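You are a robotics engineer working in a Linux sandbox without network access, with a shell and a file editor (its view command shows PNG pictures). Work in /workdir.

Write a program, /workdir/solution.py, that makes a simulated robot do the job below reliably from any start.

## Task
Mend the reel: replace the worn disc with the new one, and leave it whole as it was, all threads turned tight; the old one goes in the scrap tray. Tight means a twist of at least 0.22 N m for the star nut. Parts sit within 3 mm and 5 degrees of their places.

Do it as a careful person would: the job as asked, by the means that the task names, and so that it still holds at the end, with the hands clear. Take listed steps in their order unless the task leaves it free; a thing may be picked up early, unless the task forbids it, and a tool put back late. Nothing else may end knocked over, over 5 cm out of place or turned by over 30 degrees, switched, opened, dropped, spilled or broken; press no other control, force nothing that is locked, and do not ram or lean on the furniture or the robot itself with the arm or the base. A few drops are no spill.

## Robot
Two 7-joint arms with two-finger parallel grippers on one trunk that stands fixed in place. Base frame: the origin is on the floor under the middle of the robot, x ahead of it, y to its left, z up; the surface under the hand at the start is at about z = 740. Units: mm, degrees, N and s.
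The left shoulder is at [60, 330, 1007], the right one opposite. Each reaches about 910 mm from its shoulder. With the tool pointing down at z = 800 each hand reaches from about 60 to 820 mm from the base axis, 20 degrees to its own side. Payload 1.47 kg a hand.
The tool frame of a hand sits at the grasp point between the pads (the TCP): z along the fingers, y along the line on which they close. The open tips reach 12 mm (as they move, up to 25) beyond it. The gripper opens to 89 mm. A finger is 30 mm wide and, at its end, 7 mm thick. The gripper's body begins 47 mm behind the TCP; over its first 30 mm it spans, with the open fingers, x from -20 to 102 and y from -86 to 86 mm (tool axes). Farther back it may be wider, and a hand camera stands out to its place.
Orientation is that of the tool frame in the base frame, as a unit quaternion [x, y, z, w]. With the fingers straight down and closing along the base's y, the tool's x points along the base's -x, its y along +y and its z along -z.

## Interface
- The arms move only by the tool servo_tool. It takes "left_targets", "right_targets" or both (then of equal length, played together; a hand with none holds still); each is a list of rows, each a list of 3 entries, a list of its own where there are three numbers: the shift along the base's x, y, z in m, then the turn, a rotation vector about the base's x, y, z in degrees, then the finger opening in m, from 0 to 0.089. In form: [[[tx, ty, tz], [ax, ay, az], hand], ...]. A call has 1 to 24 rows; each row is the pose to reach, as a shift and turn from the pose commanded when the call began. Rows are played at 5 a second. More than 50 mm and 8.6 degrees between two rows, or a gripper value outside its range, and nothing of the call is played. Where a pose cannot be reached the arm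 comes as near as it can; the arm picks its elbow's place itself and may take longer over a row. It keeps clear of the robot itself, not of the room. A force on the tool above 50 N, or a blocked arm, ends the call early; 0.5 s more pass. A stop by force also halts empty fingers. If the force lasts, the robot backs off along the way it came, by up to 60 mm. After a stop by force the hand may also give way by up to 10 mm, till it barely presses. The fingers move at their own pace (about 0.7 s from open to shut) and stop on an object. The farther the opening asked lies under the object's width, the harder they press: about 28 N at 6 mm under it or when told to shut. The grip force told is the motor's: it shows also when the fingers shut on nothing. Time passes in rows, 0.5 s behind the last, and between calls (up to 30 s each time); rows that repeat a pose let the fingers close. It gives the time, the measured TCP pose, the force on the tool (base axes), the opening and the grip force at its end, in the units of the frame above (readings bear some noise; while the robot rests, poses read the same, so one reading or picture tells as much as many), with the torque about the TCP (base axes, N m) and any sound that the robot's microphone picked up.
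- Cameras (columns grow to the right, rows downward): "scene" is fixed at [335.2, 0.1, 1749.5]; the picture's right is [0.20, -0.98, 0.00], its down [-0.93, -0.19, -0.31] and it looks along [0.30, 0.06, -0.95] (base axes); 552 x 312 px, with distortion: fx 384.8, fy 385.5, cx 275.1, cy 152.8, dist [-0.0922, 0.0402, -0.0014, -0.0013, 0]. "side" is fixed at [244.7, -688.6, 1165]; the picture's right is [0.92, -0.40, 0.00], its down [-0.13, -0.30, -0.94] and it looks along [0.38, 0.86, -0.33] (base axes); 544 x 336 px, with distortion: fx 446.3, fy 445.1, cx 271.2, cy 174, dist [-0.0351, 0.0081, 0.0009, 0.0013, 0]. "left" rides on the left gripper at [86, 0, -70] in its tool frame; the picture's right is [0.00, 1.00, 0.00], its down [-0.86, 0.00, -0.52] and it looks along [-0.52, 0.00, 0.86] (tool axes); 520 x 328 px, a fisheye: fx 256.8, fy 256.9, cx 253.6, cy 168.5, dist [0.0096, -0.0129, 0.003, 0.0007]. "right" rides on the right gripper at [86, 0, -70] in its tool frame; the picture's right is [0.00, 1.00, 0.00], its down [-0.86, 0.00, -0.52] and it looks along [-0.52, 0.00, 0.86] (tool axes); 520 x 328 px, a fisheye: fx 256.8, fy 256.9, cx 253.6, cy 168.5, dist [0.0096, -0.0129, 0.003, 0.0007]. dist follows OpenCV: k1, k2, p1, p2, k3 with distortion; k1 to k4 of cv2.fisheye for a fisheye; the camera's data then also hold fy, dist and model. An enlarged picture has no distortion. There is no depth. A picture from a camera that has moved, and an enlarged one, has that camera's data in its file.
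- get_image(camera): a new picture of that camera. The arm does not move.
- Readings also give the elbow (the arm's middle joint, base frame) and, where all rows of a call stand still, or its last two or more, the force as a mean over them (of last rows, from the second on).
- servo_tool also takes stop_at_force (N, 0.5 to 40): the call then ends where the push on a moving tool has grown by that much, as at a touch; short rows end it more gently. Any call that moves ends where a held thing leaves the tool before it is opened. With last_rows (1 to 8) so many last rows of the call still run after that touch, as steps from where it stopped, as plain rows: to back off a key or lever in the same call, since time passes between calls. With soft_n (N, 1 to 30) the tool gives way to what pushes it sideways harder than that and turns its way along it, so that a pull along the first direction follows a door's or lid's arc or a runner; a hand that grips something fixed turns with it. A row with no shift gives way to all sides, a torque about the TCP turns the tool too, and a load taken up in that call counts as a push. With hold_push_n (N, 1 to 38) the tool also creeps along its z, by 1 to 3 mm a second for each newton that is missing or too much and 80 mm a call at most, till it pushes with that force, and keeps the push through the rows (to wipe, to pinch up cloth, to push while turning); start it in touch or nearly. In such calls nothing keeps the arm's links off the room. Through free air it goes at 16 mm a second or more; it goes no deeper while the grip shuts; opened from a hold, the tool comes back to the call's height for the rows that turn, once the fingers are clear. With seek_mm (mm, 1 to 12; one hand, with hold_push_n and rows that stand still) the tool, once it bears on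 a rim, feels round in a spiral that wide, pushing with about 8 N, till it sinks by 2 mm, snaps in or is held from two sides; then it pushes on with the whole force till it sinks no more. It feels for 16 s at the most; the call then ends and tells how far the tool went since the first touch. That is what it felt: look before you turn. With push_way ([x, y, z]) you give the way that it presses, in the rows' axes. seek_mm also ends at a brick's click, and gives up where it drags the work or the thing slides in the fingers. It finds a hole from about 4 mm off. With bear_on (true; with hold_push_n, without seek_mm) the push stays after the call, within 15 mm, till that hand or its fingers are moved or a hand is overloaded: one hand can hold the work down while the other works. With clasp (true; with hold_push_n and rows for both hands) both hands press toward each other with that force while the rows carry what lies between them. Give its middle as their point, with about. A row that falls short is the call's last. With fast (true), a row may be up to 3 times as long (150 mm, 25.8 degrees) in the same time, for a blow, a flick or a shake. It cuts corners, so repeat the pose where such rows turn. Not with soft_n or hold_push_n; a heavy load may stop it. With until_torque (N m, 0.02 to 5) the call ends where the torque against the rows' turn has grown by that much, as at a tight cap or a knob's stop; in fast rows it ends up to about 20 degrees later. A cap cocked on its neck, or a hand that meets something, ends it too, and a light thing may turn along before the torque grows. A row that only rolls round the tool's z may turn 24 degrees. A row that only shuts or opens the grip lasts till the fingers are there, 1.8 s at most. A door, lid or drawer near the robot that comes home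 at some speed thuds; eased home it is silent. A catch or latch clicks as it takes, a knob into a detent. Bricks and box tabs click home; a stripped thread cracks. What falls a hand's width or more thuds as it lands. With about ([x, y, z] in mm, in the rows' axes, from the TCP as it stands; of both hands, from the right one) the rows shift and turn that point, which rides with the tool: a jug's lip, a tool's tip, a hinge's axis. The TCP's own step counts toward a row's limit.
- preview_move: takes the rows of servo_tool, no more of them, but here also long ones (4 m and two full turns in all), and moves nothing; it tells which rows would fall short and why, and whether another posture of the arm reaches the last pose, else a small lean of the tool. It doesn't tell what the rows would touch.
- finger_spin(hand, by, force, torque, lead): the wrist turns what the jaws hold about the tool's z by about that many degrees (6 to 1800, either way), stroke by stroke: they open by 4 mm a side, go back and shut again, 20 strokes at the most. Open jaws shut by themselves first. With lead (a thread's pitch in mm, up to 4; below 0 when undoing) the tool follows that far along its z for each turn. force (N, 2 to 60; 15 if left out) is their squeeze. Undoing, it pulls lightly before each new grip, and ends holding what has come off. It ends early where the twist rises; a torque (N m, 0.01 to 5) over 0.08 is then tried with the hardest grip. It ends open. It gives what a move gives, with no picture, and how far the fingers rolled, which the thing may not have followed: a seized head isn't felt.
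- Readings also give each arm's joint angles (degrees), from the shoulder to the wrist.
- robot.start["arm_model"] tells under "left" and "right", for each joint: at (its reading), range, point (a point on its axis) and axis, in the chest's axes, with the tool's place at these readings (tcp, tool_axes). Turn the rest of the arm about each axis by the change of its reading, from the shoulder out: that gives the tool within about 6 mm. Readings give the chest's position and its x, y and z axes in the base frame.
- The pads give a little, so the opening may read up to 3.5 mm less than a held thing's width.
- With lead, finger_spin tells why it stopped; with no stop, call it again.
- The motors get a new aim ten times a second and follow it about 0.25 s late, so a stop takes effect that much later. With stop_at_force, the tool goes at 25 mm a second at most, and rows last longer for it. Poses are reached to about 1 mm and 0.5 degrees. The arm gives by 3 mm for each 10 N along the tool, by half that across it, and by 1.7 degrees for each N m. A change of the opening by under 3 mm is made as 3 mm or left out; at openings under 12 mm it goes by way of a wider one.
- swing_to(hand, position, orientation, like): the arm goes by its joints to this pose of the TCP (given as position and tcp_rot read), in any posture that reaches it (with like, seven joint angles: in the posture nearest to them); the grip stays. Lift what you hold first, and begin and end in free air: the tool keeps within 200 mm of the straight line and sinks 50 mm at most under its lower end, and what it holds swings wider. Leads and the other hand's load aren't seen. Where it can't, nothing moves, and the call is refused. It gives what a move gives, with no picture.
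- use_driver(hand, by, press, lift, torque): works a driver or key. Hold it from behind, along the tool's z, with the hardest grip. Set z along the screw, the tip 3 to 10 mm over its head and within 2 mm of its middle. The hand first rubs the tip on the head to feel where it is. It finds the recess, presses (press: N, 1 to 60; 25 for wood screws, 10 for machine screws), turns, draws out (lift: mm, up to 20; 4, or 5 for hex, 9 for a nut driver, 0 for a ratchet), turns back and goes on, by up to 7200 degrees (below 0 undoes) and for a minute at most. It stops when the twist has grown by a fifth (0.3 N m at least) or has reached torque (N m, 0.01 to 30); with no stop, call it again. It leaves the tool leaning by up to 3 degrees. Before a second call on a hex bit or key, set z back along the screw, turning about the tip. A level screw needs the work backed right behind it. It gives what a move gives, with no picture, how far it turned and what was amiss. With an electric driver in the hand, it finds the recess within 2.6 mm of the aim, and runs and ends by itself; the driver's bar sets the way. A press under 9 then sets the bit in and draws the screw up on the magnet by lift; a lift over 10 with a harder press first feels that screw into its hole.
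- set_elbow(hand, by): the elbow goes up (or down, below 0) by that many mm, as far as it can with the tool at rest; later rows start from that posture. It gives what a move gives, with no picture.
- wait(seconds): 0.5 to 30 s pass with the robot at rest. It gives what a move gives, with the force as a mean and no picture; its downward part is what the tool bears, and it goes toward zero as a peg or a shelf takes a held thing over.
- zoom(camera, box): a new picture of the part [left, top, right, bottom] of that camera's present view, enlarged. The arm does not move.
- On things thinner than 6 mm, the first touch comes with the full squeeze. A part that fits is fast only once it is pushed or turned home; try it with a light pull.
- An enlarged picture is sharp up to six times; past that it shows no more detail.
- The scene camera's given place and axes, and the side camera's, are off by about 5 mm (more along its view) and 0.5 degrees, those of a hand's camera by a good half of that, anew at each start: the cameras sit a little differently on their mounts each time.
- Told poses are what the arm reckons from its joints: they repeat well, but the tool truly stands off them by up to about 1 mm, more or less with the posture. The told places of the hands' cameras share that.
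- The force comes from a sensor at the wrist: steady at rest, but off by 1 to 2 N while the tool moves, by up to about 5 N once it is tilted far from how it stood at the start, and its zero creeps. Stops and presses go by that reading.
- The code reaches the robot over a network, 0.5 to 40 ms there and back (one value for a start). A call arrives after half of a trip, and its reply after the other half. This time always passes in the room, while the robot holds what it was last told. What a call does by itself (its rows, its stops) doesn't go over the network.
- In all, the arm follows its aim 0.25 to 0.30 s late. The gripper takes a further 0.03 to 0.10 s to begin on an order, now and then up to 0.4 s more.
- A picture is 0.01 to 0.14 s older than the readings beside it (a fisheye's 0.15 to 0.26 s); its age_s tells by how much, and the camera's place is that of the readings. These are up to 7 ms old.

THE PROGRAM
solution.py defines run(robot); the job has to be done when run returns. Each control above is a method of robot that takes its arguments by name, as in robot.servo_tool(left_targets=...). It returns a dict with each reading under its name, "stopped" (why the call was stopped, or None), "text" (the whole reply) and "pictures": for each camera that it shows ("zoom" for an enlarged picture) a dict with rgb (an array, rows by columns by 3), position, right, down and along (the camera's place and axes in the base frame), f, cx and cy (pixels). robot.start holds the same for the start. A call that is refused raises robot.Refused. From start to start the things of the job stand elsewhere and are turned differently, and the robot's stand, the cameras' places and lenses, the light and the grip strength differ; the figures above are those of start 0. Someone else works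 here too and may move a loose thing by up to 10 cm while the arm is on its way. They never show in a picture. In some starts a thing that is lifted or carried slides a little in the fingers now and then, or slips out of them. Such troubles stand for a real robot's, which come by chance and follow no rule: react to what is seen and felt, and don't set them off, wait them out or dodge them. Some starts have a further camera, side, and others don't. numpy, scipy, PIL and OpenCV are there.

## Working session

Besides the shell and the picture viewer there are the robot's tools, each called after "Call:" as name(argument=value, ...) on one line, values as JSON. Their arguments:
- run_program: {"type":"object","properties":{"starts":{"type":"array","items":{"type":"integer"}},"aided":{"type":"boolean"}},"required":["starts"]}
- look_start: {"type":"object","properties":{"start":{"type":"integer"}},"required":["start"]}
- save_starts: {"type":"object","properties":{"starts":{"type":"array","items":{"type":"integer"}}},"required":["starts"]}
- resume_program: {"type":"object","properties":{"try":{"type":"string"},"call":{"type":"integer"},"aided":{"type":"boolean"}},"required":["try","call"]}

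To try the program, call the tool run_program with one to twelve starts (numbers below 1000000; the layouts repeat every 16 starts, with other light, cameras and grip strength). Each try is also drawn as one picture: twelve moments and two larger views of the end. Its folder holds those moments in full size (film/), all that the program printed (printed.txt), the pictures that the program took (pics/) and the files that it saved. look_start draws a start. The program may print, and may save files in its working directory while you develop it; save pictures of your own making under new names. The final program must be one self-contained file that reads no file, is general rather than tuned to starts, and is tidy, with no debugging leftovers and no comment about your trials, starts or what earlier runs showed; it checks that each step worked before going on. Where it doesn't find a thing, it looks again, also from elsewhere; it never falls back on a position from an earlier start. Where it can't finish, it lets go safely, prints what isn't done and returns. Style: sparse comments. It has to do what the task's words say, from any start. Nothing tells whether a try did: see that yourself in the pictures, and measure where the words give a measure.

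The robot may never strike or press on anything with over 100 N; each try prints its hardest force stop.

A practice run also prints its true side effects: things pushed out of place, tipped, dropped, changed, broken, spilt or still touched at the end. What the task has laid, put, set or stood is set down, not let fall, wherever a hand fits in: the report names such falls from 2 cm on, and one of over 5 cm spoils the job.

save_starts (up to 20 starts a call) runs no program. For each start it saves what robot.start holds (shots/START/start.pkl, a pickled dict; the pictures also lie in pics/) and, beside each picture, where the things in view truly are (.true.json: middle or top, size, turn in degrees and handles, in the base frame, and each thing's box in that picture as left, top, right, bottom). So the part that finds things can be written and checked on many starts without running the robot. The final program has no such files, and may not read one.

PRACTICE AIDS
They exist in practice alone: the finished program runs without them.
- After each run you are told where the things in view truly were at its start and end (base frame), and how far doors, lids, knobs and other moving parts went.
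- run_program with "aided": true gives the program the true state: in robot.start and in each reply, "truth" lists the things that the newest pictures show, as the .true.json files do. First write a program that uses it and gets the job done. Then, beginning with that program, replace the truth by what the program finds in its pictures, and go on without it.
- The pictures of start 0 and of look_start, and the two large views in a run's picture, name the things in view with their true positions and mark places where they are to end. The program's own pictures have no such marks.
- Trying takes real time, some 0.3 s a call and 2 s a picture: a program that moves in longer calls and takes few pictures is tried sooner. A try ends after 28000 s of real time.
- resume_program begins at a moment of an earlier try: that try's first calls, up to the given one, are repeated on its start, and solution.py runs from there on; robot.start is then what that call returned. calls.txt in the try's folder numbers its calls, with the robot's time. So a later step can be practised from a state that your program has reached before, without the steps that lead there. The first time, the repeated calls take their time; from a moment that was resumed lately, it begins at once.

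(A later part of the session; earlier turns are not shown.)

Call:
run_program(starts=[16,17,18,19,20,21,22,23,24,25,26,27], aided=true)

```text
start 16: the program ran to its end; ended at 450 s after 292 calls; force stops 0; side effects: none; picture: runs/017_start16/film.png
truly, at the start (base frame, mm): new disc middle [604.0, -8.0, 744.0], turned 118.0 degrees; reel spool middle [590.0, 150.0, 802.0], turned -90.0 degrees; reel crank middle [590.0, 136.0, 835.0], turned -90.0 degrees; spring collar middle [590.0, 150.0, 836.0], turned -90.0 degrees; star nut middle [590.0, 150.0, 847.0], turned -90.0 degrees; worn disc middle [590.0, 150.0, 780.0], turned -90.0 degrees; scrap tray top [658.0, -152.0, 744.0], turned -81.0 degrees; scrap tray middle [658.0, -152.0, 752.0], turned -81.0 degrees
truly, at the end (base frame, mm): new disc middle [590.0, 150.0, 780.0], turned 147.0 degrees; reel spool middle [590.0, 150.0, 802.0], turned -91.0 degrees; reel crank middle [590.0, 137.0, 835.0], turned -92.0 degrees; spring collar middle [590.0, 151.0, 836.0], turned -91.0 degrees; star nut middle [590.0, 150.0, 847.0], turned 173.0 degrees; worn disc middle [660.0, -161.0, 748.0], turned -89.0 degrees; scrap tray top [658.0, -152.0, 744.0], turned -81.0 degrees
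90.    0. ] j [  8.7  -2.   18.6 131.1   0.5  50.6 -63. ]
 309.2 c196 p36   level? collar [446.4 130.3 739.2] -> [445.2 129.4 739.2] yaw -0.0 score 0.83 T[446, 129] z740 y-90 t0
 310.3 c198 p37       hover left [445.2 129.4 899.2  90.    0. ] j [  8.8  -1.9  18.7 130.9   0.5  50.7 -62.9]
 311.5 c200 p38   level? collar [445.2 129.4 739.2] -> [446.2 128.9 739.2] yaw -0.0 score 0.82 T[446, 129] z740 y-90 t0
 317.1 c203 p38   grip collar [446.6 129.  766.1] w 22.1 f 27.5 F [-0.3 -0.1  0.4]
 317.1 c204 p39   held collar [446.6 129.  739.1] x -0.4 z -1.4 tilt -2.4 yaw 0.0 score 0.77 T[447, 129] z740 y-90 t0
 321.1 c206 p39       hover left [589.7 150.7 884.8  89.5   0. ] j [  6.   22.1  14.4 102.8  -6.6  55.9 -67.3]
 321.1 c207 p40   held collar [589.5 150.7 857.6] x 0.4 z -2.3 tilt 3.0 yaw 0.0 score 0.75 T[590, 151] z859 y-90 t0
 323.4 c208 p40   home collar [590.1 150.2 856.8] over goal -0.4
 326.2 c211 p40       hover left [589.7 150.7 899.2  89.5   0. ] j [  5.9  21.1  14.7 101.6  -6.3  58.  -67.5]
 326.2 c212 p41   mounted? collar +0.8 yaw 0.0 score 0.73 T[590, 150] z831 y-90 t4
 326.2 c212 p41 DONE put on the collar
 328.0 c213 p41       hover left [454.  202.  899.2  90.    0. ] j [  2.7  -5.5  15.1 134.8   1.7  50.6 -73.3]
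 328.0 c214 p42   level? star nut [454.  202.  739.2] -> [454.  202.4 739.2] yaw 90.0 score 0.87 T[454, 202] z740 y-150 t0
 329.1 c216 p43       hover left [454.  202.4 899.2  90.    0. ] j [  2.7  -5.5  15.1 134.6   1.7  50.9 -73.3]
 330.3 c218 p44   level? star nut [454.  202.4 739.2] -> [455.  202.  739.2] yaw 90.0 score 0.86 T[454, 202] z740 y-150 t0
 335.9 c222 p45   held star nut [455.6 201.7 738.9] x -0.6 z -1.1 tilt 0.0 yaw 0.0 score 0.81 T[456, 201] z740 y-150 t0
 339.8 c224 p45       hover left [589.7 150.7 884.8  89.5   0. ] j [  5.5  22.3  15.  102.6  -6.6  56.  -67.6]
 339.8 c225 p46   held star nut [589.7 150.4 857.5] x -0.6 z -0.6 tilt 0.0 yaw 0.0 score 0.80 T[590, 150] z859 y-151 t0
 341.7 c226 p46   home star nut [589.9 150.2 872.9] over goal -0.6
 422.6 c270 p46     stop [589.6 150.  867.1] F [-0.9 -0.6  0.4]  the torque grew by the amount asked; the commanded pose is 
 422.6 c270 p46   screw rise 0.3 F [-0.9 -0.6  0.4] w 32.6
 436.1 c285 p46   tight [ 0  0  9  9 14 16 18 19 21 28 34 35 45] w 33.3 32.6
 442.3 c288 p46       hover left [589.7 150.7 899.2  90.    0. ] j [  5.4  21.   15.1 101.9  -6.3  57.6 -67.1]
 446.5 c291 p46   proud 0.00
 446.5 c291 p46 DONE screw on the star nut and tighten it
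The reel is mended.

start 17: the program ran to its end; ended at 502 s after 311 calls; force stops 0; side effects: none; picture: runs/017_start17/film.png
truly, at the start (base frame, mm): new disc middle [509.0, -244.0, 744.0], turned 130.0 degrees; reel spool middle [590.0, 50.0, 802.0], turned -90.0 degrees; reel crank middle [590.0, 36.0, 835.0], turned -90.0 degrees; spring collar middle [590.0, 50.0, 836.0], turned -90.0 degrees; star nut middle [590.0, 50.0, 847.0], turned -90.0 degrees; worn disc middle [590.0, 50.0, 780.0], turned -90.0 degrees; scrap tray top [696.0, -198.0, 744.0], turned -88.0 degrees
truly, at the end (base frame, mm): new disc middle [590.0, 50.0, 780.0], turned 122.0 degrees; reel spool middle [590.0, 50.0, 802.0], turned -90.0 degrees; reel crank middle [590.0, 37.0, 835.0], turned -91.0 degrees; spring collar middle [590.0, 51.0, 836.0], turned -88.0 degrees; star nut middle [590.0, 50.0, 847.0], turned 174.0 degrees; worn disc middle [694.0, -201.0, 748.0], turned -59.0 degrees; scrap tray top [696.0, -198.0, 744.0], turned -88.0 degrees
c214 p42   level? collar [444.5  53.4 739.7] -> [444.5  52.9 739.7] yaw 0.0 score 0.81 T[445, 53] z740 y-88 t0
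 353.7 c216 p43       hover left [444.5  52.9 899.7  90.    0. ] j [ 12.1   5.7  24.2 122.4  -2.9  52.3 -51.8]
 354.9 c218 p44   level? collar [444.5  52.9 739.7] -> [445.5  51.4 739.7] yaw 0.0 score 0.79 T[445, 53] z740 y-88 t0
 360.3 c221 p44   grip collar [445.3  51.  767.1] w 22.0 f 27.9 F [0.3 0.  0.5]
 360.3 c222 p45   held collar [445.1  51.  740.1] x -0.5 z -2.1 tilt 3.0 yaw 0.0 score 0.76 T[446, 53] z740 y-88 t0
 364.3 c224 p45       hover left [590.3  50.5 885.3  90.4   0. ] j [ 12.4  30.5  19.2  90.9 -11.2  60.5 -54.6]
 364.3 c225 p46   held collar [590.9  51.1 858. ] x 0.1 z -2.4 tilt 3.4 yaw 0.0 score 0.76 T[591, 53] z858 y-88 t0
 371.7 c227 p46     stop [589.5  48.7 858.3] F [0.  0.1 0.6]  it sank and bears again, or is held from two sides; the com
 371.7 c227 p46   seek [590.2  50.4 880.2] -> [589.5  48.7 858.3]
 372.5 c228 p46   home collar [589.9  48.3 858.3] over goal 0.6
 375.9 c231 p46       hover left [590.3  50.5 899.7  90.4   0. ] j [ 12.2  29.5  19.6  90.  -10.9  62.1 -55.2]
 375.9 c232 p47   mounted? collar +-0.5 yaw 0.0 score 0.69 T[590, 50] z831 y-87 t4
 375.9 c232 p47 DONE put on the collar
 377.8 c233 p47       hover left [464.6 121.6 899.7  90.    0. ] j [  5.4   2.2  21.9 126.5  -1.   51.5 -61.8]
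 377.8 c234 p48   level? star nut [464.6 121.6 739.7] -> [464.4 121.8 739.7] yaw 90.0 score 0.89 T[465, 122] z740 y-150 t0
 379.3 c237 p50   level? star nut [464.4 121.8 739.7] -> [464.  121.2 739.7] yaw 90.0 score 0.83 T[465, 122] z740 y-150 t0
 384.7 c241 p51   held star nut [463.7 121.  739.5] x -0.1 z -1.6 tilt 0.4 yaw 0.0 score 0.78 T[464, 121] z740 y-150 t1
 388.8 c243 p51       hover left [590.3  50.5 885.3  90.4   0. ] j [ 11.7  30.6  20.1  90.9 -11.5  60.6 -54.9]
 388.8 c244 p52   held star nut [590.2  50.9 858.1] x -0.4 z -1.0 tilt 0.0 yaw 0.0 score 0.74 T[591, 51] z858 y-150 t1
 390.7 c245 p52   home star nut [589.7  49.7 873.2] over goal -0.8
 474.4 c289 p52     stop [589.2  49.1 869.2] F [ 0.  -0.7  0.6]  the torque grew by the amount asked; the commanded pose is 
 474.4 c289 p52   screw rise 0.3 F [ 0.  -0.7  0.6] w 32.9
 488.4 c304 p52   tight [ 0  0  9  9  8 13 21 13 22 30 28 38 46] w 33.2 32.9
 494.9 c307 p52       hover left [590.3  50.5 899.7  90.    0. ] j [ 12.5  29.5  19.5  89.9 -11.   62.3 -55.2]
 499.1 c310 p52   proud 0.10
 499.1 c310 p52 DONE screw on the star nut and tighten it
The reel is mended.

start 18: the program ran to its end; ended at 463 s after 288 calls; force stops 0; side effects: none; picture: runs/017_start18/film.png
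truly, at the start (base frame, mm): new disc middle [646.0, 45.0, 744.0], turned 178.0 degrees; reel spool middle [640.0, 200.0, 802.0], turned -90.0 degrees; reel crank middle [640.0, 186.0, 835.0], turned -90.0 degrees; spring collar middle [640.0, 200.0, 836.0], turned -90.0 degrees; star nut middle [640.0, 200.0, 847.0], turned -90.0 degrees; worn disc middle [640.0, 200.0, 780.0], turned -90.0 degrees; scrap tray top [653.0, -77.0, 744.0], turned 180.0 degrees; scrap tray middle [653.0, -77.0, 752.0], turned 180.0 degrees
truly, at the end (base frame, mm): new disc middle [640.0, 200.0, 780.0], turned 164.0 degrees; reel spool middle [640.0, 200.0, 802.0], turned -90.0 degrees; reel crank middle [640.0, 187.0, 835.0], turned -92.0 degrees; spring collar middle [640.0, 200.0, 836.0], turned -90.0 degrees; star nut middle [640.0, 200.0, 847.0], turned 113.0 degrees; worn disc middle [648.0, -78.0, 748.0], turned -90.0 degrees; scrap tray top [653.0, -77.0, 744.0], turned 180.0 degrees
   0. ] j [  9.9  27.5   3.4  91.3  -1.7  61.4 -75.7]
 319.0 c192 p34   mounted? crank +2.6 yaw -91.6 score 0.48 T[640, 186] z815 y-91 t4
 319.0 c192 p34 DONE put on the crank
 322.1 c193 p34       hover left [498.1 166.2 899.   90.    0. ] j [ 13.6   4.3   7.  123.8  -0.7  52.  -68.9]
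 322.1 c194 p35   level? collar [498.1 166.2 739. ] -> [497.9 166.1 739. ] yaw 0.0 score 0.81 T[498, 166] z740 y-89 t0
 323.6 c197 p37   level? collar [497.9 166.1 739. ] -> [499.6 165.3 739. ] yaw 0.0 score 0.78 T[498, 166] z740 y-89 t0
 329.1 c200 p37   grip collar [499.8 165.7 765.7] w 22.1 f 27.5 F [ 0.2 -0.2 -0.2]
 329.1 c201 p38   held collar [500.  165.5 738.7] x 0.5 z -2.6 tilt 3.4 yaw 0.0 score 0.75 T[500, 166] z740 y-89 t1
 333.1 c203 p38       hover left [640.2 200.1 884.6  90.6   0. ] j [  8.6  27.9   4.9  93.4  -3.   58.4 -75. ]
 333.1 c204 p39   held collar [639.7 200.4 857.1] x 1.2 z -3.4 tilt 3.4 yaw 0.0 score 0.73 T[640, 201] z859 y-89 t0
 335.9 c205 p39   home collar [640.4 200.1 856.4] over goal -0.6
 338.8 c208 p39       hover left [640.2 200.1 899.   90.6   0. ] j [  8.4  27.3   5.2  91.8  -3.   60.8 -74.9]
 338.8 c209 p40   mounted? collar +1.1 yaw 0.0 score 0.76 T[640, 200] z831 y-89 t4
 338.8 c209 p40 DONE put on the collar
 340.6 c210 p40       hover left [500.5 237.5 899.   90.    0. ] j [  6.    1.2   6.  127.5  -0.5  51.5 -77.7]
 340.6 c211 p41   level? star nut [500.5 237.5 739. ] -> [500.7 237.5 739. ] yaw 90.0 score 0.85 T[501, 238] z740 y150 t0
 342.1 c214 p43   level? star nut [500.7 237.5 739. ] -> [501.6 238.2 739. ] yaw 90.0 score 0.83 T[501, 238] z740 y150 t0
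 347.6 c218 p44   held star nut [502.  238.1 739. ] x -0.3 z -1.0 tilt 0.6 yaw 0.0 score 0.78 T[502, 238] z740 y150 t1
 351.6 c220 p44       hover left [640.2 200.1 884.6  90.6   0. ] j [  7.4  28.1   6.3  93.1  -3.6  58.8 -74.6]
 351.6 c221 p45   held star nut [640.  200.4 857.2] x -0.1 z -1.2 tilt 1.0 yaw 0.0 score 0.77 T[640, 200] z858 y151 t1
 353.3 c222 p45   home star nut [639.8 200.3 872.5] over goal -0.8
 435.9 c266 p45     stop [640.  200.  867.1] F [ 0.1 -0.3  0.1]  the torque grew by the amount asked; the commanded pose is 
 435.9 c266 p45   screw rise 0.3 F [ 0.1 -0.3  0.1] w 33.3
 450.2 c281 p45   tight [ 0  0 10 10 11 17 18 24 26 28 33 39 45] w 33.3 33.3
 456.6 c284 p45       hover left [640.2 200.1 899.   90.    0. ] j [  6.6  27.3   7.5  91.8  -4.   60.9 -74.7]
 460.7 c287 p45   proud -0.20
 460.7 c287 p45 DONE screw on the star nut and tighten it
The reel is mended.

start 19: the program ran to its end; ended at 491 s after 312 calls; force stops 0; side effects: none; picture: runs/017_start19/film.png
truly, at the start (base frame, mm): new disc middle [545.0, -9.0, 744.0], turned 163.0 degrees; reel spool middle [640.0, 100.0, 802.0], turned -90.0 degrees; reel crank middle [640.0, 86.0, 835.0], turned -90.0 degrees; spring collar middle [640.0, 100.0, 836.0], turned -90.0 degrees; star nut middle [640.0, 100.0, 847.0], turned -90.0 degrees; worn disc middle [640.0, 100.0, 780.0], turned -90.0 degrees; scrap tray top [664.0, -145.0, 744.0], turned 105.0 degrees; scrap tray middle [664.0, -145.0, 752.0], turned 105.0 degrees
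truly, at the end (base frame, mm): new disc middle [640.0, 100.0, 780.0], turned 165.0 degrees; reel spool middle [640.0, 100.0, 802.0], turned -91.0 degrees; reel crank middle [640.0, 87.0, 835.0], turned -91.0 degrees; spring collar middle [640.0, 101.0, 836.0], turned -89.0 degrees; star nut middle [640.0, 100.0, 847.0], turned -137.0 degrees; worn disc middle [659.0, -145.0, 748.0], turned -89.0 degrees; scrap tray top [664.0, -145.0, 744.0], turned 105.0 degrees
level? collar [542.6 204.9 739.4] -> [543.1 205.6 739.4] yaw 0.0 score 0.79 T[542, 207] z740 y-89 t0
 345.8 c213 p37       hover left [543.1 205.6 899.4  90.    0. ] j [ -3.   10.2  18.3 116.6  -4.1  53.7 -72.7]
 346.9 c215 p38   level? collar [543.1 205.6 739.4] -> [542.4 205.  739.4] yaw 0.0 score 0.76 T[542, 207] z740 y-89 t0
 352.4 c218 p38   grip collar [542.3 205.1 766. ] w 21.8 f 27.7 F [ 0.2  0.3 -0.4]
 352.4 c219 p39   held collar [542.3 204.9 739. ] x 1.6 z -2.3 tilt 3.0 yaw 0.0 score 0.73 T[542, 207] z740 y-89 t0
 356.4 c221 p39       hover left [640.6  99.2 885.   89.3   0. ] j [  8.1  35.4  18.3  83.1 -11.9  63.  -62. ]
 356.4 c222 p40   held collar [640.9  98.5 858.3] x 1.3 z -2.7 tilt 3.0 yaw 0.0 score 0.73 T[641, 101] z859 y-89 t1
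 364.4 c224 p40     stop [639.6  98.3 857.2] F [0.1 0.5 0.8]  it sank and bears again, or is held from two sides; the com
 364.4 c224 p40   seek [640.7  98.7 878.4] -> [639.6  98.3 857.2]
 365.1 c225 p40   home collar [639.7  98.2 857.2] over goal -0.2
 368.1 c228 p40       hover left [640.6  99.2 899.4  89.3   0. ] j [  8.1  34.8  18.5  81.5 -11.5  65.4 -62.3]
 368.1 c229 p41   mounted? collar +-0.5 yaw 0.0 score 0.63 T[640, 100] z831 y-89 t4
 368.1 c229 p41 DONE put on the collar
 370.0 c230 p41       hover left [504.5 145.9 899.4  90.    0. ] j [  1.4   6.9  21.6 121.1  -3.2  52.3 -65.2]
 370.0 c231 p42   level? star nut [504.5 145.9 739.4] -> [504.7 146.1 739.4] yaw 90.0 score 0.87 T[504, 148] z740 y-90 t0
 371.4 c234 p44   level? star nut [504.7 146.1 739.4] -> [504.1 146.6 739.4] yaw 90.0 score 0.84 T[504, 148] z740 y-90 t0
 376.8 c238 p45   held star nut [503.9 146.6 739.5] x -0.1 z -0.8 tilt 0.4 yaw 0.0 score 0.78 T[504, 148] z740 y-90 t1
 380.7 c240 p45       hover left [640.6  99.2 885.   89.3   0. ] j [  7.8  35.7  18.7  82.7 -12.1  63.5 -61.9]
 380.7 c241 p46   held star nut [641.   99.  857.7] x -0.5 z -0.4 tilt 0.4 yaw 0.0 score 0.73 T[641, 101] z858 y-90 t0
 382.6 c242 p46   home star nut [640.   98.4 873.4] over goal -0.3
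 469.9 c292 p46     stop [639.9 100.1 867. ] F [-0.2  0.8 -0.3]  the torque grew by the amount asked; the commanded pose is 
 469.9 c292 p46   screw rise 0.3 F [-0.2  0.8 -0.3] w 32.9
 479.6 c305 p46   tight [ 0  0 10 14 10 17 15 27 28 32 40 31 32 40 49] w 32.9 32.9
 483.7 c308 p46       hover left [640.6  99.2 899.4  90.    0. ] j [  7.1  34.8  19.7  81.8 -12.1  65.3 -61.1]
 488.0 c311 p46   proud 0.10
 488.0 c311 p46 DONE screw on the star nut and tighten it
The reel is mended.

start 20: the program ran to its end; ended at 440 s after 287 calls; force stops 0; side effects: none; picture: runs/017_start20/film.png
truly, at the start (base frame, mm): new disc middle [476.0, 60.0, 744.0], turned -57.0 degrees; reel spool middle [640.0, 150.0, 802.0], turned -90.0 degrees; reel crank middle [640.0, 136.0, 835.0], turned -90.0 degrees; spring collar middle [640.0, 150.0, 836.0], turned -90.0 degrees; star nut middle [640.0, 150.0, 847.0], turned -90.0 degrees; worn disc middle [640.0, 150.0, 780.0], turned -90.0 degrees; scrap tray top [516.0, -119.0, 744.0], turned -63.0 degrees; scrap tray middle [516.0, -119.0, 752.0], turned -63.0 degrees
truly, at the end (base frame, mm): new disc middle [640.0, 150.0, 780.0], turned -57.0 degrees; reel spool middle [640.0, 150.0, 802.0], turned -90.0 degrees; reel crank middle [640.0, 137.0, 835.0], turned -92.0 degrees; spring collar middle [640.0, 151.0, 836.0], turned -91.0 degrees; star nut middle [640.0, 150.0, 847.0], turned -7.0 degrees; worn disc middle [516.0, -120.0, 748.0], turned -88.0 degrees; scrap tray top [516.0, -119.0, 744.0], turned -63.0 degrees; scrap tray middle [516.0, -119.0, 752.0], turned -63.0 degrees
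 t0
 299.1 c190 p36       hover left [535.1 249.9 899.4  90.    0. ] j [  6.9   6.8   2.8 120.3  -0.7  53.  -80.1]
 300.2 c192 p37   level? collar [535.1 249.9 739.4] -> [535.9 250.1 739.4] yaw 0.0 score 0.77 T[534, 250] z740 y-90 t0
 305.6 c195 p37   grip collar [535.7 249.8 766. ] w 22.0 f 27.9 F [-0.5 -0.1 -0.1]
 305.6 c196 p38   held collar [535.6 249.7 739. ] x 1.5 z -2.7 tilt 2.6 yaw 0.0 score 0.77 T[536, 250] z740 y-90 t0
 309.7 c198 p38       hover left [640.5 150.1 885.   89.1   0. ] j [ 12.3  30.6   6.2  89.1  -3.7  60.2 -71.2]
 309.7 c199 p39   held collar [640.1 150.7 857. ] x 2.3 z -3.0 tilt 2.6 yaw 0.0 score 0.76 T[640, 150] z858 y-90 t0
 315.5 c201 p39     stop [640.  150.8 857.1] F [-0.4 -0.4  0.3]  it sank and bears again, or is held from two sides; the com
 315.5 c201 p39   seek [641.  150.2 878.8] -> [640.  150.8 857.1]
 316.2 c202 p39   home collar [640.2 150.7 857.1] over goal -0.3
 319.2 c205 p39       hover left [640.5 150.1 899.4  89.1   0. ] j [ 12.   30.1   6.6  87.3  -3.8  62.7 -71.4]
 319.2 c206 p40   mounted? collar +0.8 yaw 0.0 score 0.71 T[640, 150] z831 y-91 t4
 319.2 c206 p40 DONE put on the collar
 321.0 c207 p40       hover left [501.1 186.4 899.4  90.    0. ] j [ 10.2   3.3   8.1 124.9  -0.7  51.6 -71.2]
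 321.0 c208 p41   level? star nut [501.1 186.4 739.4] -> [501.3 186.2 739.4] yaw 89.4 score 0.88 T[501, 186] z740 y30 t0
 322.2 c210 p42       hover left [501.3 186.2 899.4  89.4   0. ] j [ 10.2   3.4   8.1 124.7  -0.7  51.7 -71.7]
 323.4 c212 p43   level? star nut [501.3 186.2 739.4] -> [501.3 186.4 739.4] yaw 89.4 score 0.87 T[501, 186] z740 y30 t0
 328.9 c216 p44   held star nut [501.4 185.9 739.3] x -0.7 z -0.8 tilt 0.0 yaw 0.0 score 0.78 T[501, 186] z740 y30 t1
 332.8 c218 p44       hover left [640.5 150.1 885.   89.1   0. ] j [ 10.9  31.1   8.1  88.5  -5.1  60.8 -70.6]
 332.8 c219 p45   held star nut [640.3 150.7 857.3] x -0.3 z -0.9 tilt 0.0 yaw 0.0 score 0.78 T[640, 151] z858 y29 t1
 334.8 c220 p45   home star nut [640. 150. 873.] over goal -0.7
 421.8 c270 p45     stop [640.2 150.5 866.9] F [-1.4  0.6  0. ]  the torque grew by the amount asked; the commanded pose is 
 421.8 c270 p45   screw rise 0.3 F [-1.4  0.6  0. ] w 33.2
 429.3 c280 p45   tight [ 0  0 11 12 13 17 16 22 20 30 38 45] w 33.2 33.2
 432.6 c283 p45       hover left [640.5 150.1 899.4  90.    0. ] j [  7.   30.5  13.1  87.4  -7.4  62.9 -68.4]
 436.9 c286 p45   proud 0.20
 436.9 c286 p45 DONE screw on the star nut and tighten it
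The reel is mended.

start 21: the program ran to its end; ended at 556 s after 353 calls; force stops 0; side effects: none; picture: runs/017_start21/film.png
truly, at the start (base frame, mm): new disc middle [601.0, -11.0, 744.0], turned -84.0 degrees; reel spool middle [590.0, 100.0, 802.0], turned -90.0 degrees; reel crank middle [590.0, 86.0, 835.0], turned -90.0 degrees; spring collar middle [590.0, 100.0, 836.0], turned -90.0 degrees; star nut middle [590.0, 100.0, 847.0], turned -90.0 degrees; worn disc middle [590.0, 100.0, 780.0], turned -90.0 degrees; scrap tray top [467.0, -69.0, 744.0], turned -105.0 degrees; scrap tray middle [467.0, -69.0, 752.0], turned -105.0 degrees
truly, at the end (base frame, mm): new disc middle [590.0, 100.0, 780.0], turned -173.0 degrees; reel spool middle [590.0, 100.0, 802.0], turned -90.0 degrees; reel crank middle [590.0, 87.0, 835.0], turned -91.0 degrees; spring collar middle [590.0, 100.0, 836.0], turned -92.0 degrees; star nut middle [590.0, 100.0, 847.0], turned 171.0 degrees; worn disc middle [473.0, -66.0, 748.0], turned -89.0 degrees; scrap tray top [467.0, -69.0, 744.0], turned -105.0 degrees
 411.0 c256 p55   level? collar [494.2 209.  739. ] -> [494.1 208.8 739. ] yaw 0.0 score 0.79 T[495, 209] z740 y-90 t0
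 412.4 c259 p57   level? collar [494.1 208.8 739. ] -> [494.8 208.  739. ] yaw 0.0 score 0.78 T[495, 209] z740 y-90 t0
 417.7 c262 p57   grip collar [494.7 207.9 765.9] w 22.1 f 27.6 F [0.1 0.  0.5]
 417.7 c263 p58   held collar [494.8 207.9 738.9] x 0.9 z -2.8 tilt 3.2 yaw 0.0 score 0.80 T[496, 209] z740 y-90 t0
 421.6 c265 p58       hover left [589.4 100.1 884.6  89.5   0. ] j [  6.1  26.3  20.6  97.5 -10.7  58.  -59.8]
 421.6 c266 p59   held collar [590.1  99.5 857.7] x 0.9 z -2.7 tilt 3.4 yaw 0.0 score 0.78 T[591, 101] z859 y-90 t0
 428.6 c268 p59     stop [588.9  98.2 856.7] F [0.4 0.2 0.6]  it sank and bears again, or is held from two sides; the com
 428.6 c268 p59   seek [589.1  99.4 862.6] -> [588.9  98.2 856.7]
 429.3 c269 p59   home collar [589.   98.3 856.6] over goal -0.4
 432.2 c272 p59       hover left [589.4 100.1 899.   89.5   0. ] j [  5.8  25.4  20.9  96.4 -10.   60.  -60.6]
 432.2 c273 p60   mounted? collar +0.5 yaw 0.0 score 0.68 T[590, 100] z831 y-91 t4
 432.2 c273 p60 DONE put on the collar
 434.1 c274 p60       hover left [454.4 152.  899.   90.    0. ] j [  1.1  -2.4  23.  131.3   1.3  50.7 -66.9]
 434.1 c275 p61   level? star nut [454.4 152.  739. ] -> [454. 152. 739.] yaw 90.0 score 0.88 T[455, 152] z740 y-150 t0
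 435.3 c277 p62       hover left [454. 152. 899.  90.   0.] j [  1.1  -2.3  23.  131.3   1.3  50.8 -66.9]
 436.4 c279 p63   level? star nut [454. 152. 739.] -> [454.9 151.4 739. ] yaw 90.0 score 0.86 T[455, 152] z740 y-150 t0
 441.8 c283 p64   held star nut [455.  152.  739.1] x 0.4 z -1.6 tilt 0.4 yaw 0.0 score 0.79 T[456, 152] z740 y-150 t1
 445.8 c285 p64       hover left [589.4 100.1 884.6  89.5   0. ] j [  5.8  26.3  20.8  97.6 -10.7  58.1 -59.9]
 445.8 c286 p65   held star nut [589.3 100.1 857.6] x 0.2 z -1.3 tilt 0.4 yaw 0.0 score 0.75 T[590, 101] z858 y-150 t1
 447.4 c287 p65   home star nut [589.   99.4 872.9] over goal -0.4
 528.9 c331 p65     stop [589.3  99.3 868.1] F [-1.  -0.6  0.2]  the torque grew by the amount asked; the commanded pose is 
 528.9 c331 p65   screw rise 0.3 F [-1.  -0.6  0.2] w 32.4
 542.5 c346 p65   tight [ 0  0  9 10 13 19 15 25 30 33 33 38 43] w 32.9 33.1
 548.8 c349 p65       hover left [589.4 100.1 899.   90.    0. ] j [  7.9  25.   18.5  96.6  -8.8  59.8 -60.9]
 552.9 c352 p65   proud -0.20
 552.9 c352 p65 DONE screw on the star nut and tighten it
The reel is mended.

start 22: the program ran to its end; ended at 453 s after 292 calls; force stops 0; side effects: none; picture: runs/017_start22/film.png
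truly, at the start (base frame, mm): new disc middle [512.0, -64.0, 744.0], turned -20.0 degrees; reel spool middle [640.0, 100.0, 802.0], turned -90.0 degrees; reel crank middle [640.0, 86.0, 835.0], turned -90.0 degrees; spring collar middle [640.0, 100.0, 836.0], turned -90.0 degrees; star nut middle [640.0, 100.0, 847.0], turned -90.0 degrees; worn disc middle [640.0, 100.0, 780.0], turned -90.0 degrees; scrap tray top [657.0, -142.0, 744.0], turned -67.0 degrees; scrap tray middle [657.0, -142.0, 752.0], turned -67.0 degrees
truly, at the end (base frame, mm): new disc middle [640.0, 100.0, 780.0], turned -15.0 degrees; reel spool middle [640.0, 100.0, 802.0], turned -90.0 degrees; reel crank middle [640.0, 87.0, 835.0], turned -89.0 degrees; spring collar middle [640.0, 101.0, 836.0], turned -90.0 degrees; star nut middle [640.0, 100.0, 847.0], turned -72.0 degrees; worn disc middle [653.0, -146.0, 748.0], turned -90.0 degrees; scrap tray top [657.0, -142.0, 744.0], turned -67.0 degrees
 898.4  90.    0. ] j [  7.4  10.   22.6 117.3  -4.7  53.4 -57.4]
 307.2 c193 p35   level? collar [494.2  88.8 738.4] -> [494.4  88.4 738.4] yaw 0.0 score 0.83 T[495, 87] z740 y-90 t0
 308.5 c195 p36       hover left [494.4  88.4 898.4  90.    0. ] j [  7.4  10.1  22.6 117.2  -4.7  53.5 -57.4]
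 309.6 c197 p37   level? collar [494.4  88.4 738.4] -> [494.1  88.  738.4] yaw 0.0 score 0.78 T[495, 87] z740 y-90 t0
 315.1 c200 p37   grip collar [494.2  88.1 765.1] w 22.1 f 28.2 F [-0.4  0.   0.6]
 315.1 c201 p38   held collar [494.2  88.1 738.1] x 0.4 z -1.5 tilt -2.4 yaw 0.0 score 0.76 T[495, 87] z740 y-90 t0
 319.1 c203 p38       hover left [639.7 101.4 884.   90.4   0. ] j [  8.   35.3  18.1  83.3 -11.6  63.3 -61.7]
 319.1 c204 p39   held collar [639.6 101.7 856.8] x 1.8 z -2.4 tilt 2.6 yaw 0.0 score 0.74 T[640, 100] z859 y-90 t0
 321.6 c205 p39   home collar [640.3 101.6 855.8] over goal -0.6
 324.5 c208 p39       hover left [639.7 101.4 898.4  90.4   0. ] j [  8.   34.5  18.3  82.2 -11.3  65.1 -61.8]
 324.5 c209 p40   mounted? collar +0.8 yaw 0.0 score 0.72 T[640, 100] z831 y-89 t3
 324.5 c209 p40 DONE put on the collar
 326.2 c210 p40       hover left [506.5 157.6 898.4  90.    0. ] j [  0.7   6.6  20.9 121.4  -3.   52.5 -66.5]
 326.2 c211 p41   level? star nut [506.5 157.6 738.4] -> [506.3 157.5 738.4] yaw 90.9 score 0.87 T[507, 156] z740 y-29 t0
 327.5 c213 p42       hover left [506.3 157.5 898.4  90.9   0. ] j [  0.8   6.7  20.9 121.3  -3.   52.6 -65.7]
 328.6 c215 p43   level? star nut [506.3 157.5 738.4] -> [506.3 157.6 738.4] yaw 90.9 score 0.88 T[507, 156] z740 y-29 t0
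 334.4 c219 p44   held star nut [506.4 157.4 738.9] x 0.2 z -0.6 tilt 0.0 yaw 0.0 score 0.80 T[507, 156] z740 y-29 t1
 338.4 c221 p44       hover left [639.7 101.4 884.   90.4   0. ] j [  7.7  35.2  18.5  83.6 -12.   62.9 -61.1]
 338.4 c222 p45   held star nut [639.9 101.5 856.4] x 0.4 z -0.9 tilt 0.4 yaw 0.0 score 0.76 T[640, 100] z858 y-30 t1
 340.2 c223 p45   home star nut [639.6 101.5 872.2] over goal -0.5
 433.0 c273 p45     stop [640.  101.2 866.8] F [ 1.  -0.1  0.3]  the torque grew by the amount asked; the commanded pose is 
 433.0 c273 p45   screw rise 0.3 F [ 1.  -0.1  0.3] w 32.6
 442.3 c285 p45   tight [ 0  0  5 12 11 17 12 19 15 33 24 35 33 46] w 32.6 32.6
 445.6 c288 p45       hover left [639.7 101.4 898.4  90.    0. ] j [  7.3  34.9  19.3  81.7 -12.   65.6 -61.6]
 450.1 c291 p45   proud -0.10
 450.1 c291 p45 DONE screw on the star nut and tighten it
The reel is mended.

start 23: the program ran to its end; ended at 805 s after 430 calls; force stops 0; side effects: none; picture: runs/017_start23/film.png
truly, at the start (base frame, mm): new disc middle [673.0, -109.0, 744.0], turned 85.0 degrees; reel spool middle [640.0, 100.0, 802.0], turned -90.0 degrees; reel crank middle [640.0, 86.0, 835.0], turned -90.0 degrees; spring collar middle [640.0, 100.0, 836.0], turned -90.0 degrees; star nut middle [640.0, 100.0, 847.0], turned -90.0 degrees; scrap tray top [559.0, -123.0, 744.0], turned 178.0 degrees; scrap tray middle [559.0, -123.0, 752.0], turned 178.0 degrees
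truly, at the end (base frame, mm): new disc middle [640.0, 100.0, 780.0], turned 44.0 degrees; reel spool middle [640.0, 100.0, 802.0], turned -90.0 degrees; reel crank middle [640.0, 87.0, 835.0], turned -91.0 degrees; spring collar middle [640.0, 101.0, 836.0], turned -91.0 degrees; star nut middle [640.0, 100.0, 847.0], turned -68.0 degrees; worn disc middle [557.0, -123.0, 748.0], turned -89.0 degrees; scrap tray top [559.0, -123.0, 744.0], turned 178.0 degrees
level? collar [496.2  83.6 740.7] -> [496.4  83.4 740.7] yaw 0.0 score 0.80 T[495, 86] z740 y-90 t0
 659.5 c334 p92   level? collar [496.4  83.4 740.7] -> [495.8  83.8 740.7] yaw 0.0 score 0.76 T[495, 86] z740 y-90 t0
 664.9 c337 p92   grip collar [496.4  83.5 767.4] w 22.1 f 27.7 F [-0.2 -1.5 -0.7]
 664.9 c338 p93   held collar [496.4  83.5 740.4] x 1.4 z -2.8 tilt 2.8 yaw 0.0 score 0.75 T[496, 86] z740 y-90 t0
 668.9 c340 p93       hover left [640.3  98.7 886.3  89.3   0. ] j [  8.3  35.3  18.   83.  -11.7  63.4 -62.4]
 668.9 c341 p94   held collar [640.4  99.2 859.5] x 1.2 z -2.8 tilt 3.0 yaw 0.0 score 0.74 T[640, 101] z859 y-91 t0
 675.0 c343 p94     stop [640.9  97.9 858.7] F [-1.2 -0.8  0.4]  it sank and bears again, or is held from two sides; the com
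 675.0 c343 p94   seek [640.2  98.8 864.6] -> [640.9  97.9 858.7]
 675.8 c344 p94   home collar [640.9  97.9 858.6] over goal -0.1
 678.7 c347 p94       hover left [640.3  98.7 900.7  89.3   0. ] j [  8.3  34.8  18.2  81.2 -11.2  65.7 -62.7]
 678.7 c348 p95   mounted? collar +1.3 yaw 0.0 score 0.69 T[640, 100] z831 y-91 t4
 678.7 c348 p95 DONE put on the collar
 680.4 c349 p95       hover left [508.6 155.6 900.7  90.    0. ] j [  1.    6.8  20.7 120.9  -3.1  52.5 -66.4]
 680.4 c350 p96   level? star nut [508.6 155.6 740.7] -> [509.7 155.  740.7] yaw 90.9 score 0.86 T[508, 158] z740 y-29 t0
 681.6 c352 p97       hover left [509.7 155.  900.7  90.9   0. ] j [  1.1   7.   20.7 120.6  -3.2  52.7 -65.8]
 682.8 c354 p98   level? star nut [509.7 155.  740.7] -> [508.8 156.7 740.7] yaw 90.3 score 0.86 T[508, 158] z740 y-29 t0
 688.5 c358 p99   held star nut [508.4 156.2 740.9] x -0.1 z -0.5 tilt 0.2 yaw 0.0 score 0.80 T[508, 158] z740 y-29 t0
 692.4 c360 p99       hover left [640.3  98.7 886.3  89.3   0. ] j [  8.   35.8  18.5  82.3 -11.8  64.  -62.1]
 692.4 c361 p100   held star nut [640.1  99.1 858.6] x 0.1 z -0.6 tilt 0.4 yaw 0.0 score 0.79 T[640, 101] z857 y-31 t0
 694.2 c362 p100   home star nut [640.3  98.7 875. ] over goal -0.0
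 785.9 c412 p100     stop [640.2  99.3 868.6] F [-1.3  1.5 -0.8]  the torque grew by the amount asked; the commanded pose is 
 785.9 c412 p100   screw rise 0.3 F [-1.3  1.5 -0.8] w 32.8
 794.3 c423 p100   tight [ 0  0  6  8  7 16 19 13 22 19 25 42 43] w 32.8 32.8
 797.8 c426 p100       hover left [640.3  98.7 900.7  90.    0. ] j [  7.9  34.9  19.1  81.4 -12.2  65.8 -61.3]
 802.0 c429 p100   proud 0.20
 802.0 c429 p100 DONE screw on the star nut and tighten it
The reel is mended.

start 24: the program ran to its end; ended at 390 s after 224 calls; force stops 0; side effects: none; picture: runs/017_start24/film.png
truly, at the start (base frame, mm): new disc middle [408.0, 42.0, 744.0], turned 70.0 degrees; reel spool middle [590.0, 50.0, 802.0], turned -90.0 degrees; reel crank middle [590.0, 36.0, 835.0], turned -90.0 degrees; spring collar middle [590.0, 50.0, 836.0], turned -90.0 degrees; star nut middle [590.0, 50.0, 847.0], turned -90.0 degrees; worn disc middle [590.0, 50.0, 780.0], turned -90.0 degrees; scrap tray top [634.0, -238.0, 744.0], turned -121.0 degrees; scrap tray middle [634.0, -238.0, 752.0], turned -121.0 degrees
truly, at the end (base frame, mm): new disc middle [590.0, 50.0, 780.0], turned 77.0 degrees; reel spool middle [323.0, 343.0, 757.0], turned 85.0 degrees; reel crank middle [455.0, -96.0, 756.0], turned -90.0 degrees; spring collar middle [509.0, 171.0, 745.0], turned -89.0 degrees; star nut middle [482.0, 105.0, 746.0], turned 125.0 degrees; worn disc middle [632.0, -236.0, 748.0], turned -56.0 degrees; scrap tray top [634.0, -238.0, 744.0], turned -121.0 degrees; scrap tray middle [634.0, -238.0, 752.0], turned -121.0 degrees
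 60.    0. ] j [-14.1  30.   36.5  94.1 -19.8  62.5 -92.1]
 297.7 c177 p33       hover left [622.5 174.7 899.3 180.    0. ] j [ 2.6 25.9 15.4 94.7 -7.6 60.5 20.4]
 301.4 c179 p34       hover left [622.5 174.7 899.3 300.    0. ] j [ 16.9  25.2  -1.9  94.7   1.   60.1 134.8]
 301.4 c180 p35   all round spool [625.1 161.6 765.9] bore [-19.4  98.1   1.9] yaw -171 score 0.71 T[623, 178] z729 y12 t90
 301.4 c181 p36   plan cost 131.5 (74.5) left yaw 191 tilt 0 span 34 tcp [621.8 178.3 785.6]
 308.9 c182 p36       hover left [621.8 178.3 899.3 191.2   0. ] j [ 3.6 25.5 13.9 95.1 -6.9 60.2 30.6]
 314.6 c185 p36   grip spool [621.9 178.2 785.2] w 34.0 f 28.2 F [-0.5 -1.1  0.4]
 318.1 c187 p36       hover left [572.  218.  904.4 191.2   0. ] j [ -1.8  14.5  15.2 109.9  -4.3  56.5  26.5]
Trying again: something lies where the spool was to go
 325.4 c191 p36       hover left [398.  130.  904.4 191.2   0. ] j [  7.6 -10.9  22.5 138.8   5.3  51.3  37.4]
Trying again: something lies where the spool was to go
 333.1 c195 p36       hover left [578.  314.  904.4 191.2   0. ] j [ -5.7  12.8   7.9 111.8  -2.1  55.4  14.3]
Trying again: something lies where the spool was to go
 341.1 c199 p36       hover left [314.   38.  904.4 191.2   0. ] j [ 17.1 -12.8  31.2 139.3   8.3  52.2  54. ]
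Trying again: something lies where the spool was to go
 349.0 c203 p36       hover left [490.  272.  904.4 191.2   0. ] j [ -0.2  -2.    7.8 130.1   0.4  52.1  18.7]
Trying again: something lies where the spool was to go
 355.9 c207 p36       hover left [404.  226.  904.4 191.2   0. ] j [  4.7 -17.1  12.  145.    4.2  51.7  24.6]
Trying again: something lies where the spool was to go
 363.6 c211 p36       hover left [648.  382.  904.4 191.2   0. ] j [-6.5 26.1  1.6 92.7 -0.5 61.1  6.2]
Trying again: something lies where the spool was to go
 370.9 c215 p36       hover left [496.  368.  904.4 191.2   0. ] j [ -6.1  -1.5   1.2 129.5  -0.1  52.2   6.2]
Trying again: something lies where the spool was to go
 379.4 c219 p36       hover left [320.  -58.  904.4 191.2   0. ] j [ 21.    4.2  35.8 123.8  -3.2  52.4  69.6]
Trying again: something lies where the spool was to go
 387.1 c223 p36     stop [402.7 304.4 903.6] F [-0.1 -1.3  0.1]  the held thing left the tool; the commanded pose is now the
 387.1 c223 p36     LOST spool [402.7 304.4 903.6] w 22.0
Trying again: the spool slipped out of the fingers
Not done: put on the spool; put on the crank; put on the collar; screw on the star nut and tighten it

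start 25: the program ran to its end; ended at 484 s after 309 calls; force stops 0; side effects: none; picture: runs/017_start25/film.png
truly, at the start (base frame, mm): new disc middle [477.0, -2.0, 744.0], turned 33.0 degrees; reel spool middle [590.0, 50.0, 802.0], turned -90.0 degrees; reel crank middle [590.0, 36.0, 835.0], turned -90.0 degrees; spring collar middle [590.0, 50.0, 836.0], turned -90.0 degrees; star nut middle [590.0, 50.0, 847.0], turned -90.0 degrees; worn disc middle [590.0, 50.0, 780.0], turned -90.0 degrees; scrap tray top [574.0, -191.0, 744.0], turned 66.0 degrees; scrap tray middle [574.0, -191.0, 752.0], turned 66.0 degrees
truly, at the end (base frame, mm): new disc middle [590.0, 50.0, 780.0], turned -27.0 degrees; reel spool middle [590.0, 50.0, 802.0], turned -91.0 degrees; reel crank middle [590.0, 37.0, 835.0], turned -92.0 degrees; spring collar middle [590.0, 51.0, 836.0], turned -91.0 degrees; star nut middle [590.0, 50.0, 847.0], turned 171.0 degrees; worn disc middle [572.0, -189.0, 748.0], turned -89.0 degrees; scrap tray top [574.0, -191.0, 744.0], turned 66.0 degrees; scrap tray middle [574.0, -191.0, 752.0], turned 66.0 degrees
      hover left [512.1 171.8 900.   90.    0. ] j [ -1.1   6.5  20.8 121.4  -2.8  52.5 -68.9]
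 337.8 c210 p40   level? collar [512.1 171.8 740. ] -> [512.1 171.9 740. ] yaw 0.0 score 0.80 T[512, 173] z740 y-90 t0
 339.1 c213 p42   level? collar [512.1 171.9 740. ] -> [512.  171.7 740. ] yaw 0.0 score 0.78 T[512, 173] z740 y-90 t0
 344.9 c216 p42   grip collar [512.  171.9 766.7] w 22.0 f 27.9 F [ 0.1  0.4 -0.1]
 344.9 c217 p43   held collar [512.  171.9 739.7] x 1.3 z -2.1 tilt 3.0 yaw 0.0 score 0.77 T[512, 173] z740 y-90 t0
 348.9 c219 p43       hover left [590.5  48.9 885.6  89.3   0. ] j [ 11.   30.8  21.2  90.8 -12.7  60.7 -55.1]
 348.9 c220 p44   held collar [590.3  49.4 858. ] x 1.0 z -2.4 tilt 3.0 yaw 0.0 score 0.74 T[590, 51] z858 y-91 t0
 355.7 c222 p44     stop [590.1  48.4 857.9] F [-0.2  0.6  0.9]  it sank and bears again, or is held from two sides; the com
 355.7 c222 p44   seek [590.9  48.8 863.8] -> [590.1  48.4 857.9]
 356.4 c223 p44   home collar [590.3  48.4 857.9] over goal -0.1
 359.2 c226 p44       hover left [590.5  48.9 900.   89.3   0. ] j [ 10.9  30.2  21.5  89.3 -12.1  62.8 -55.5]
 359.2 c227 p45   mounted? collar +0.8 yaw 0.0 score 0.72 T[590, 50] z831 y-91 t4
 359.2 c227 p45 DONE put on the collar
 360.9 c228 p45       hover left [464.1 118.9 900.   90.    0. ] j [  3.4   2.3  24.2 126.2  -0.8  51.7 -61.8]
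 360.9 c229 p46   level? star nut [464.1 118.9 740. ] -> [464.4 118.7 740. ] yaw 90.0 score 0.86 T[464, 120] z740 y-150 t0
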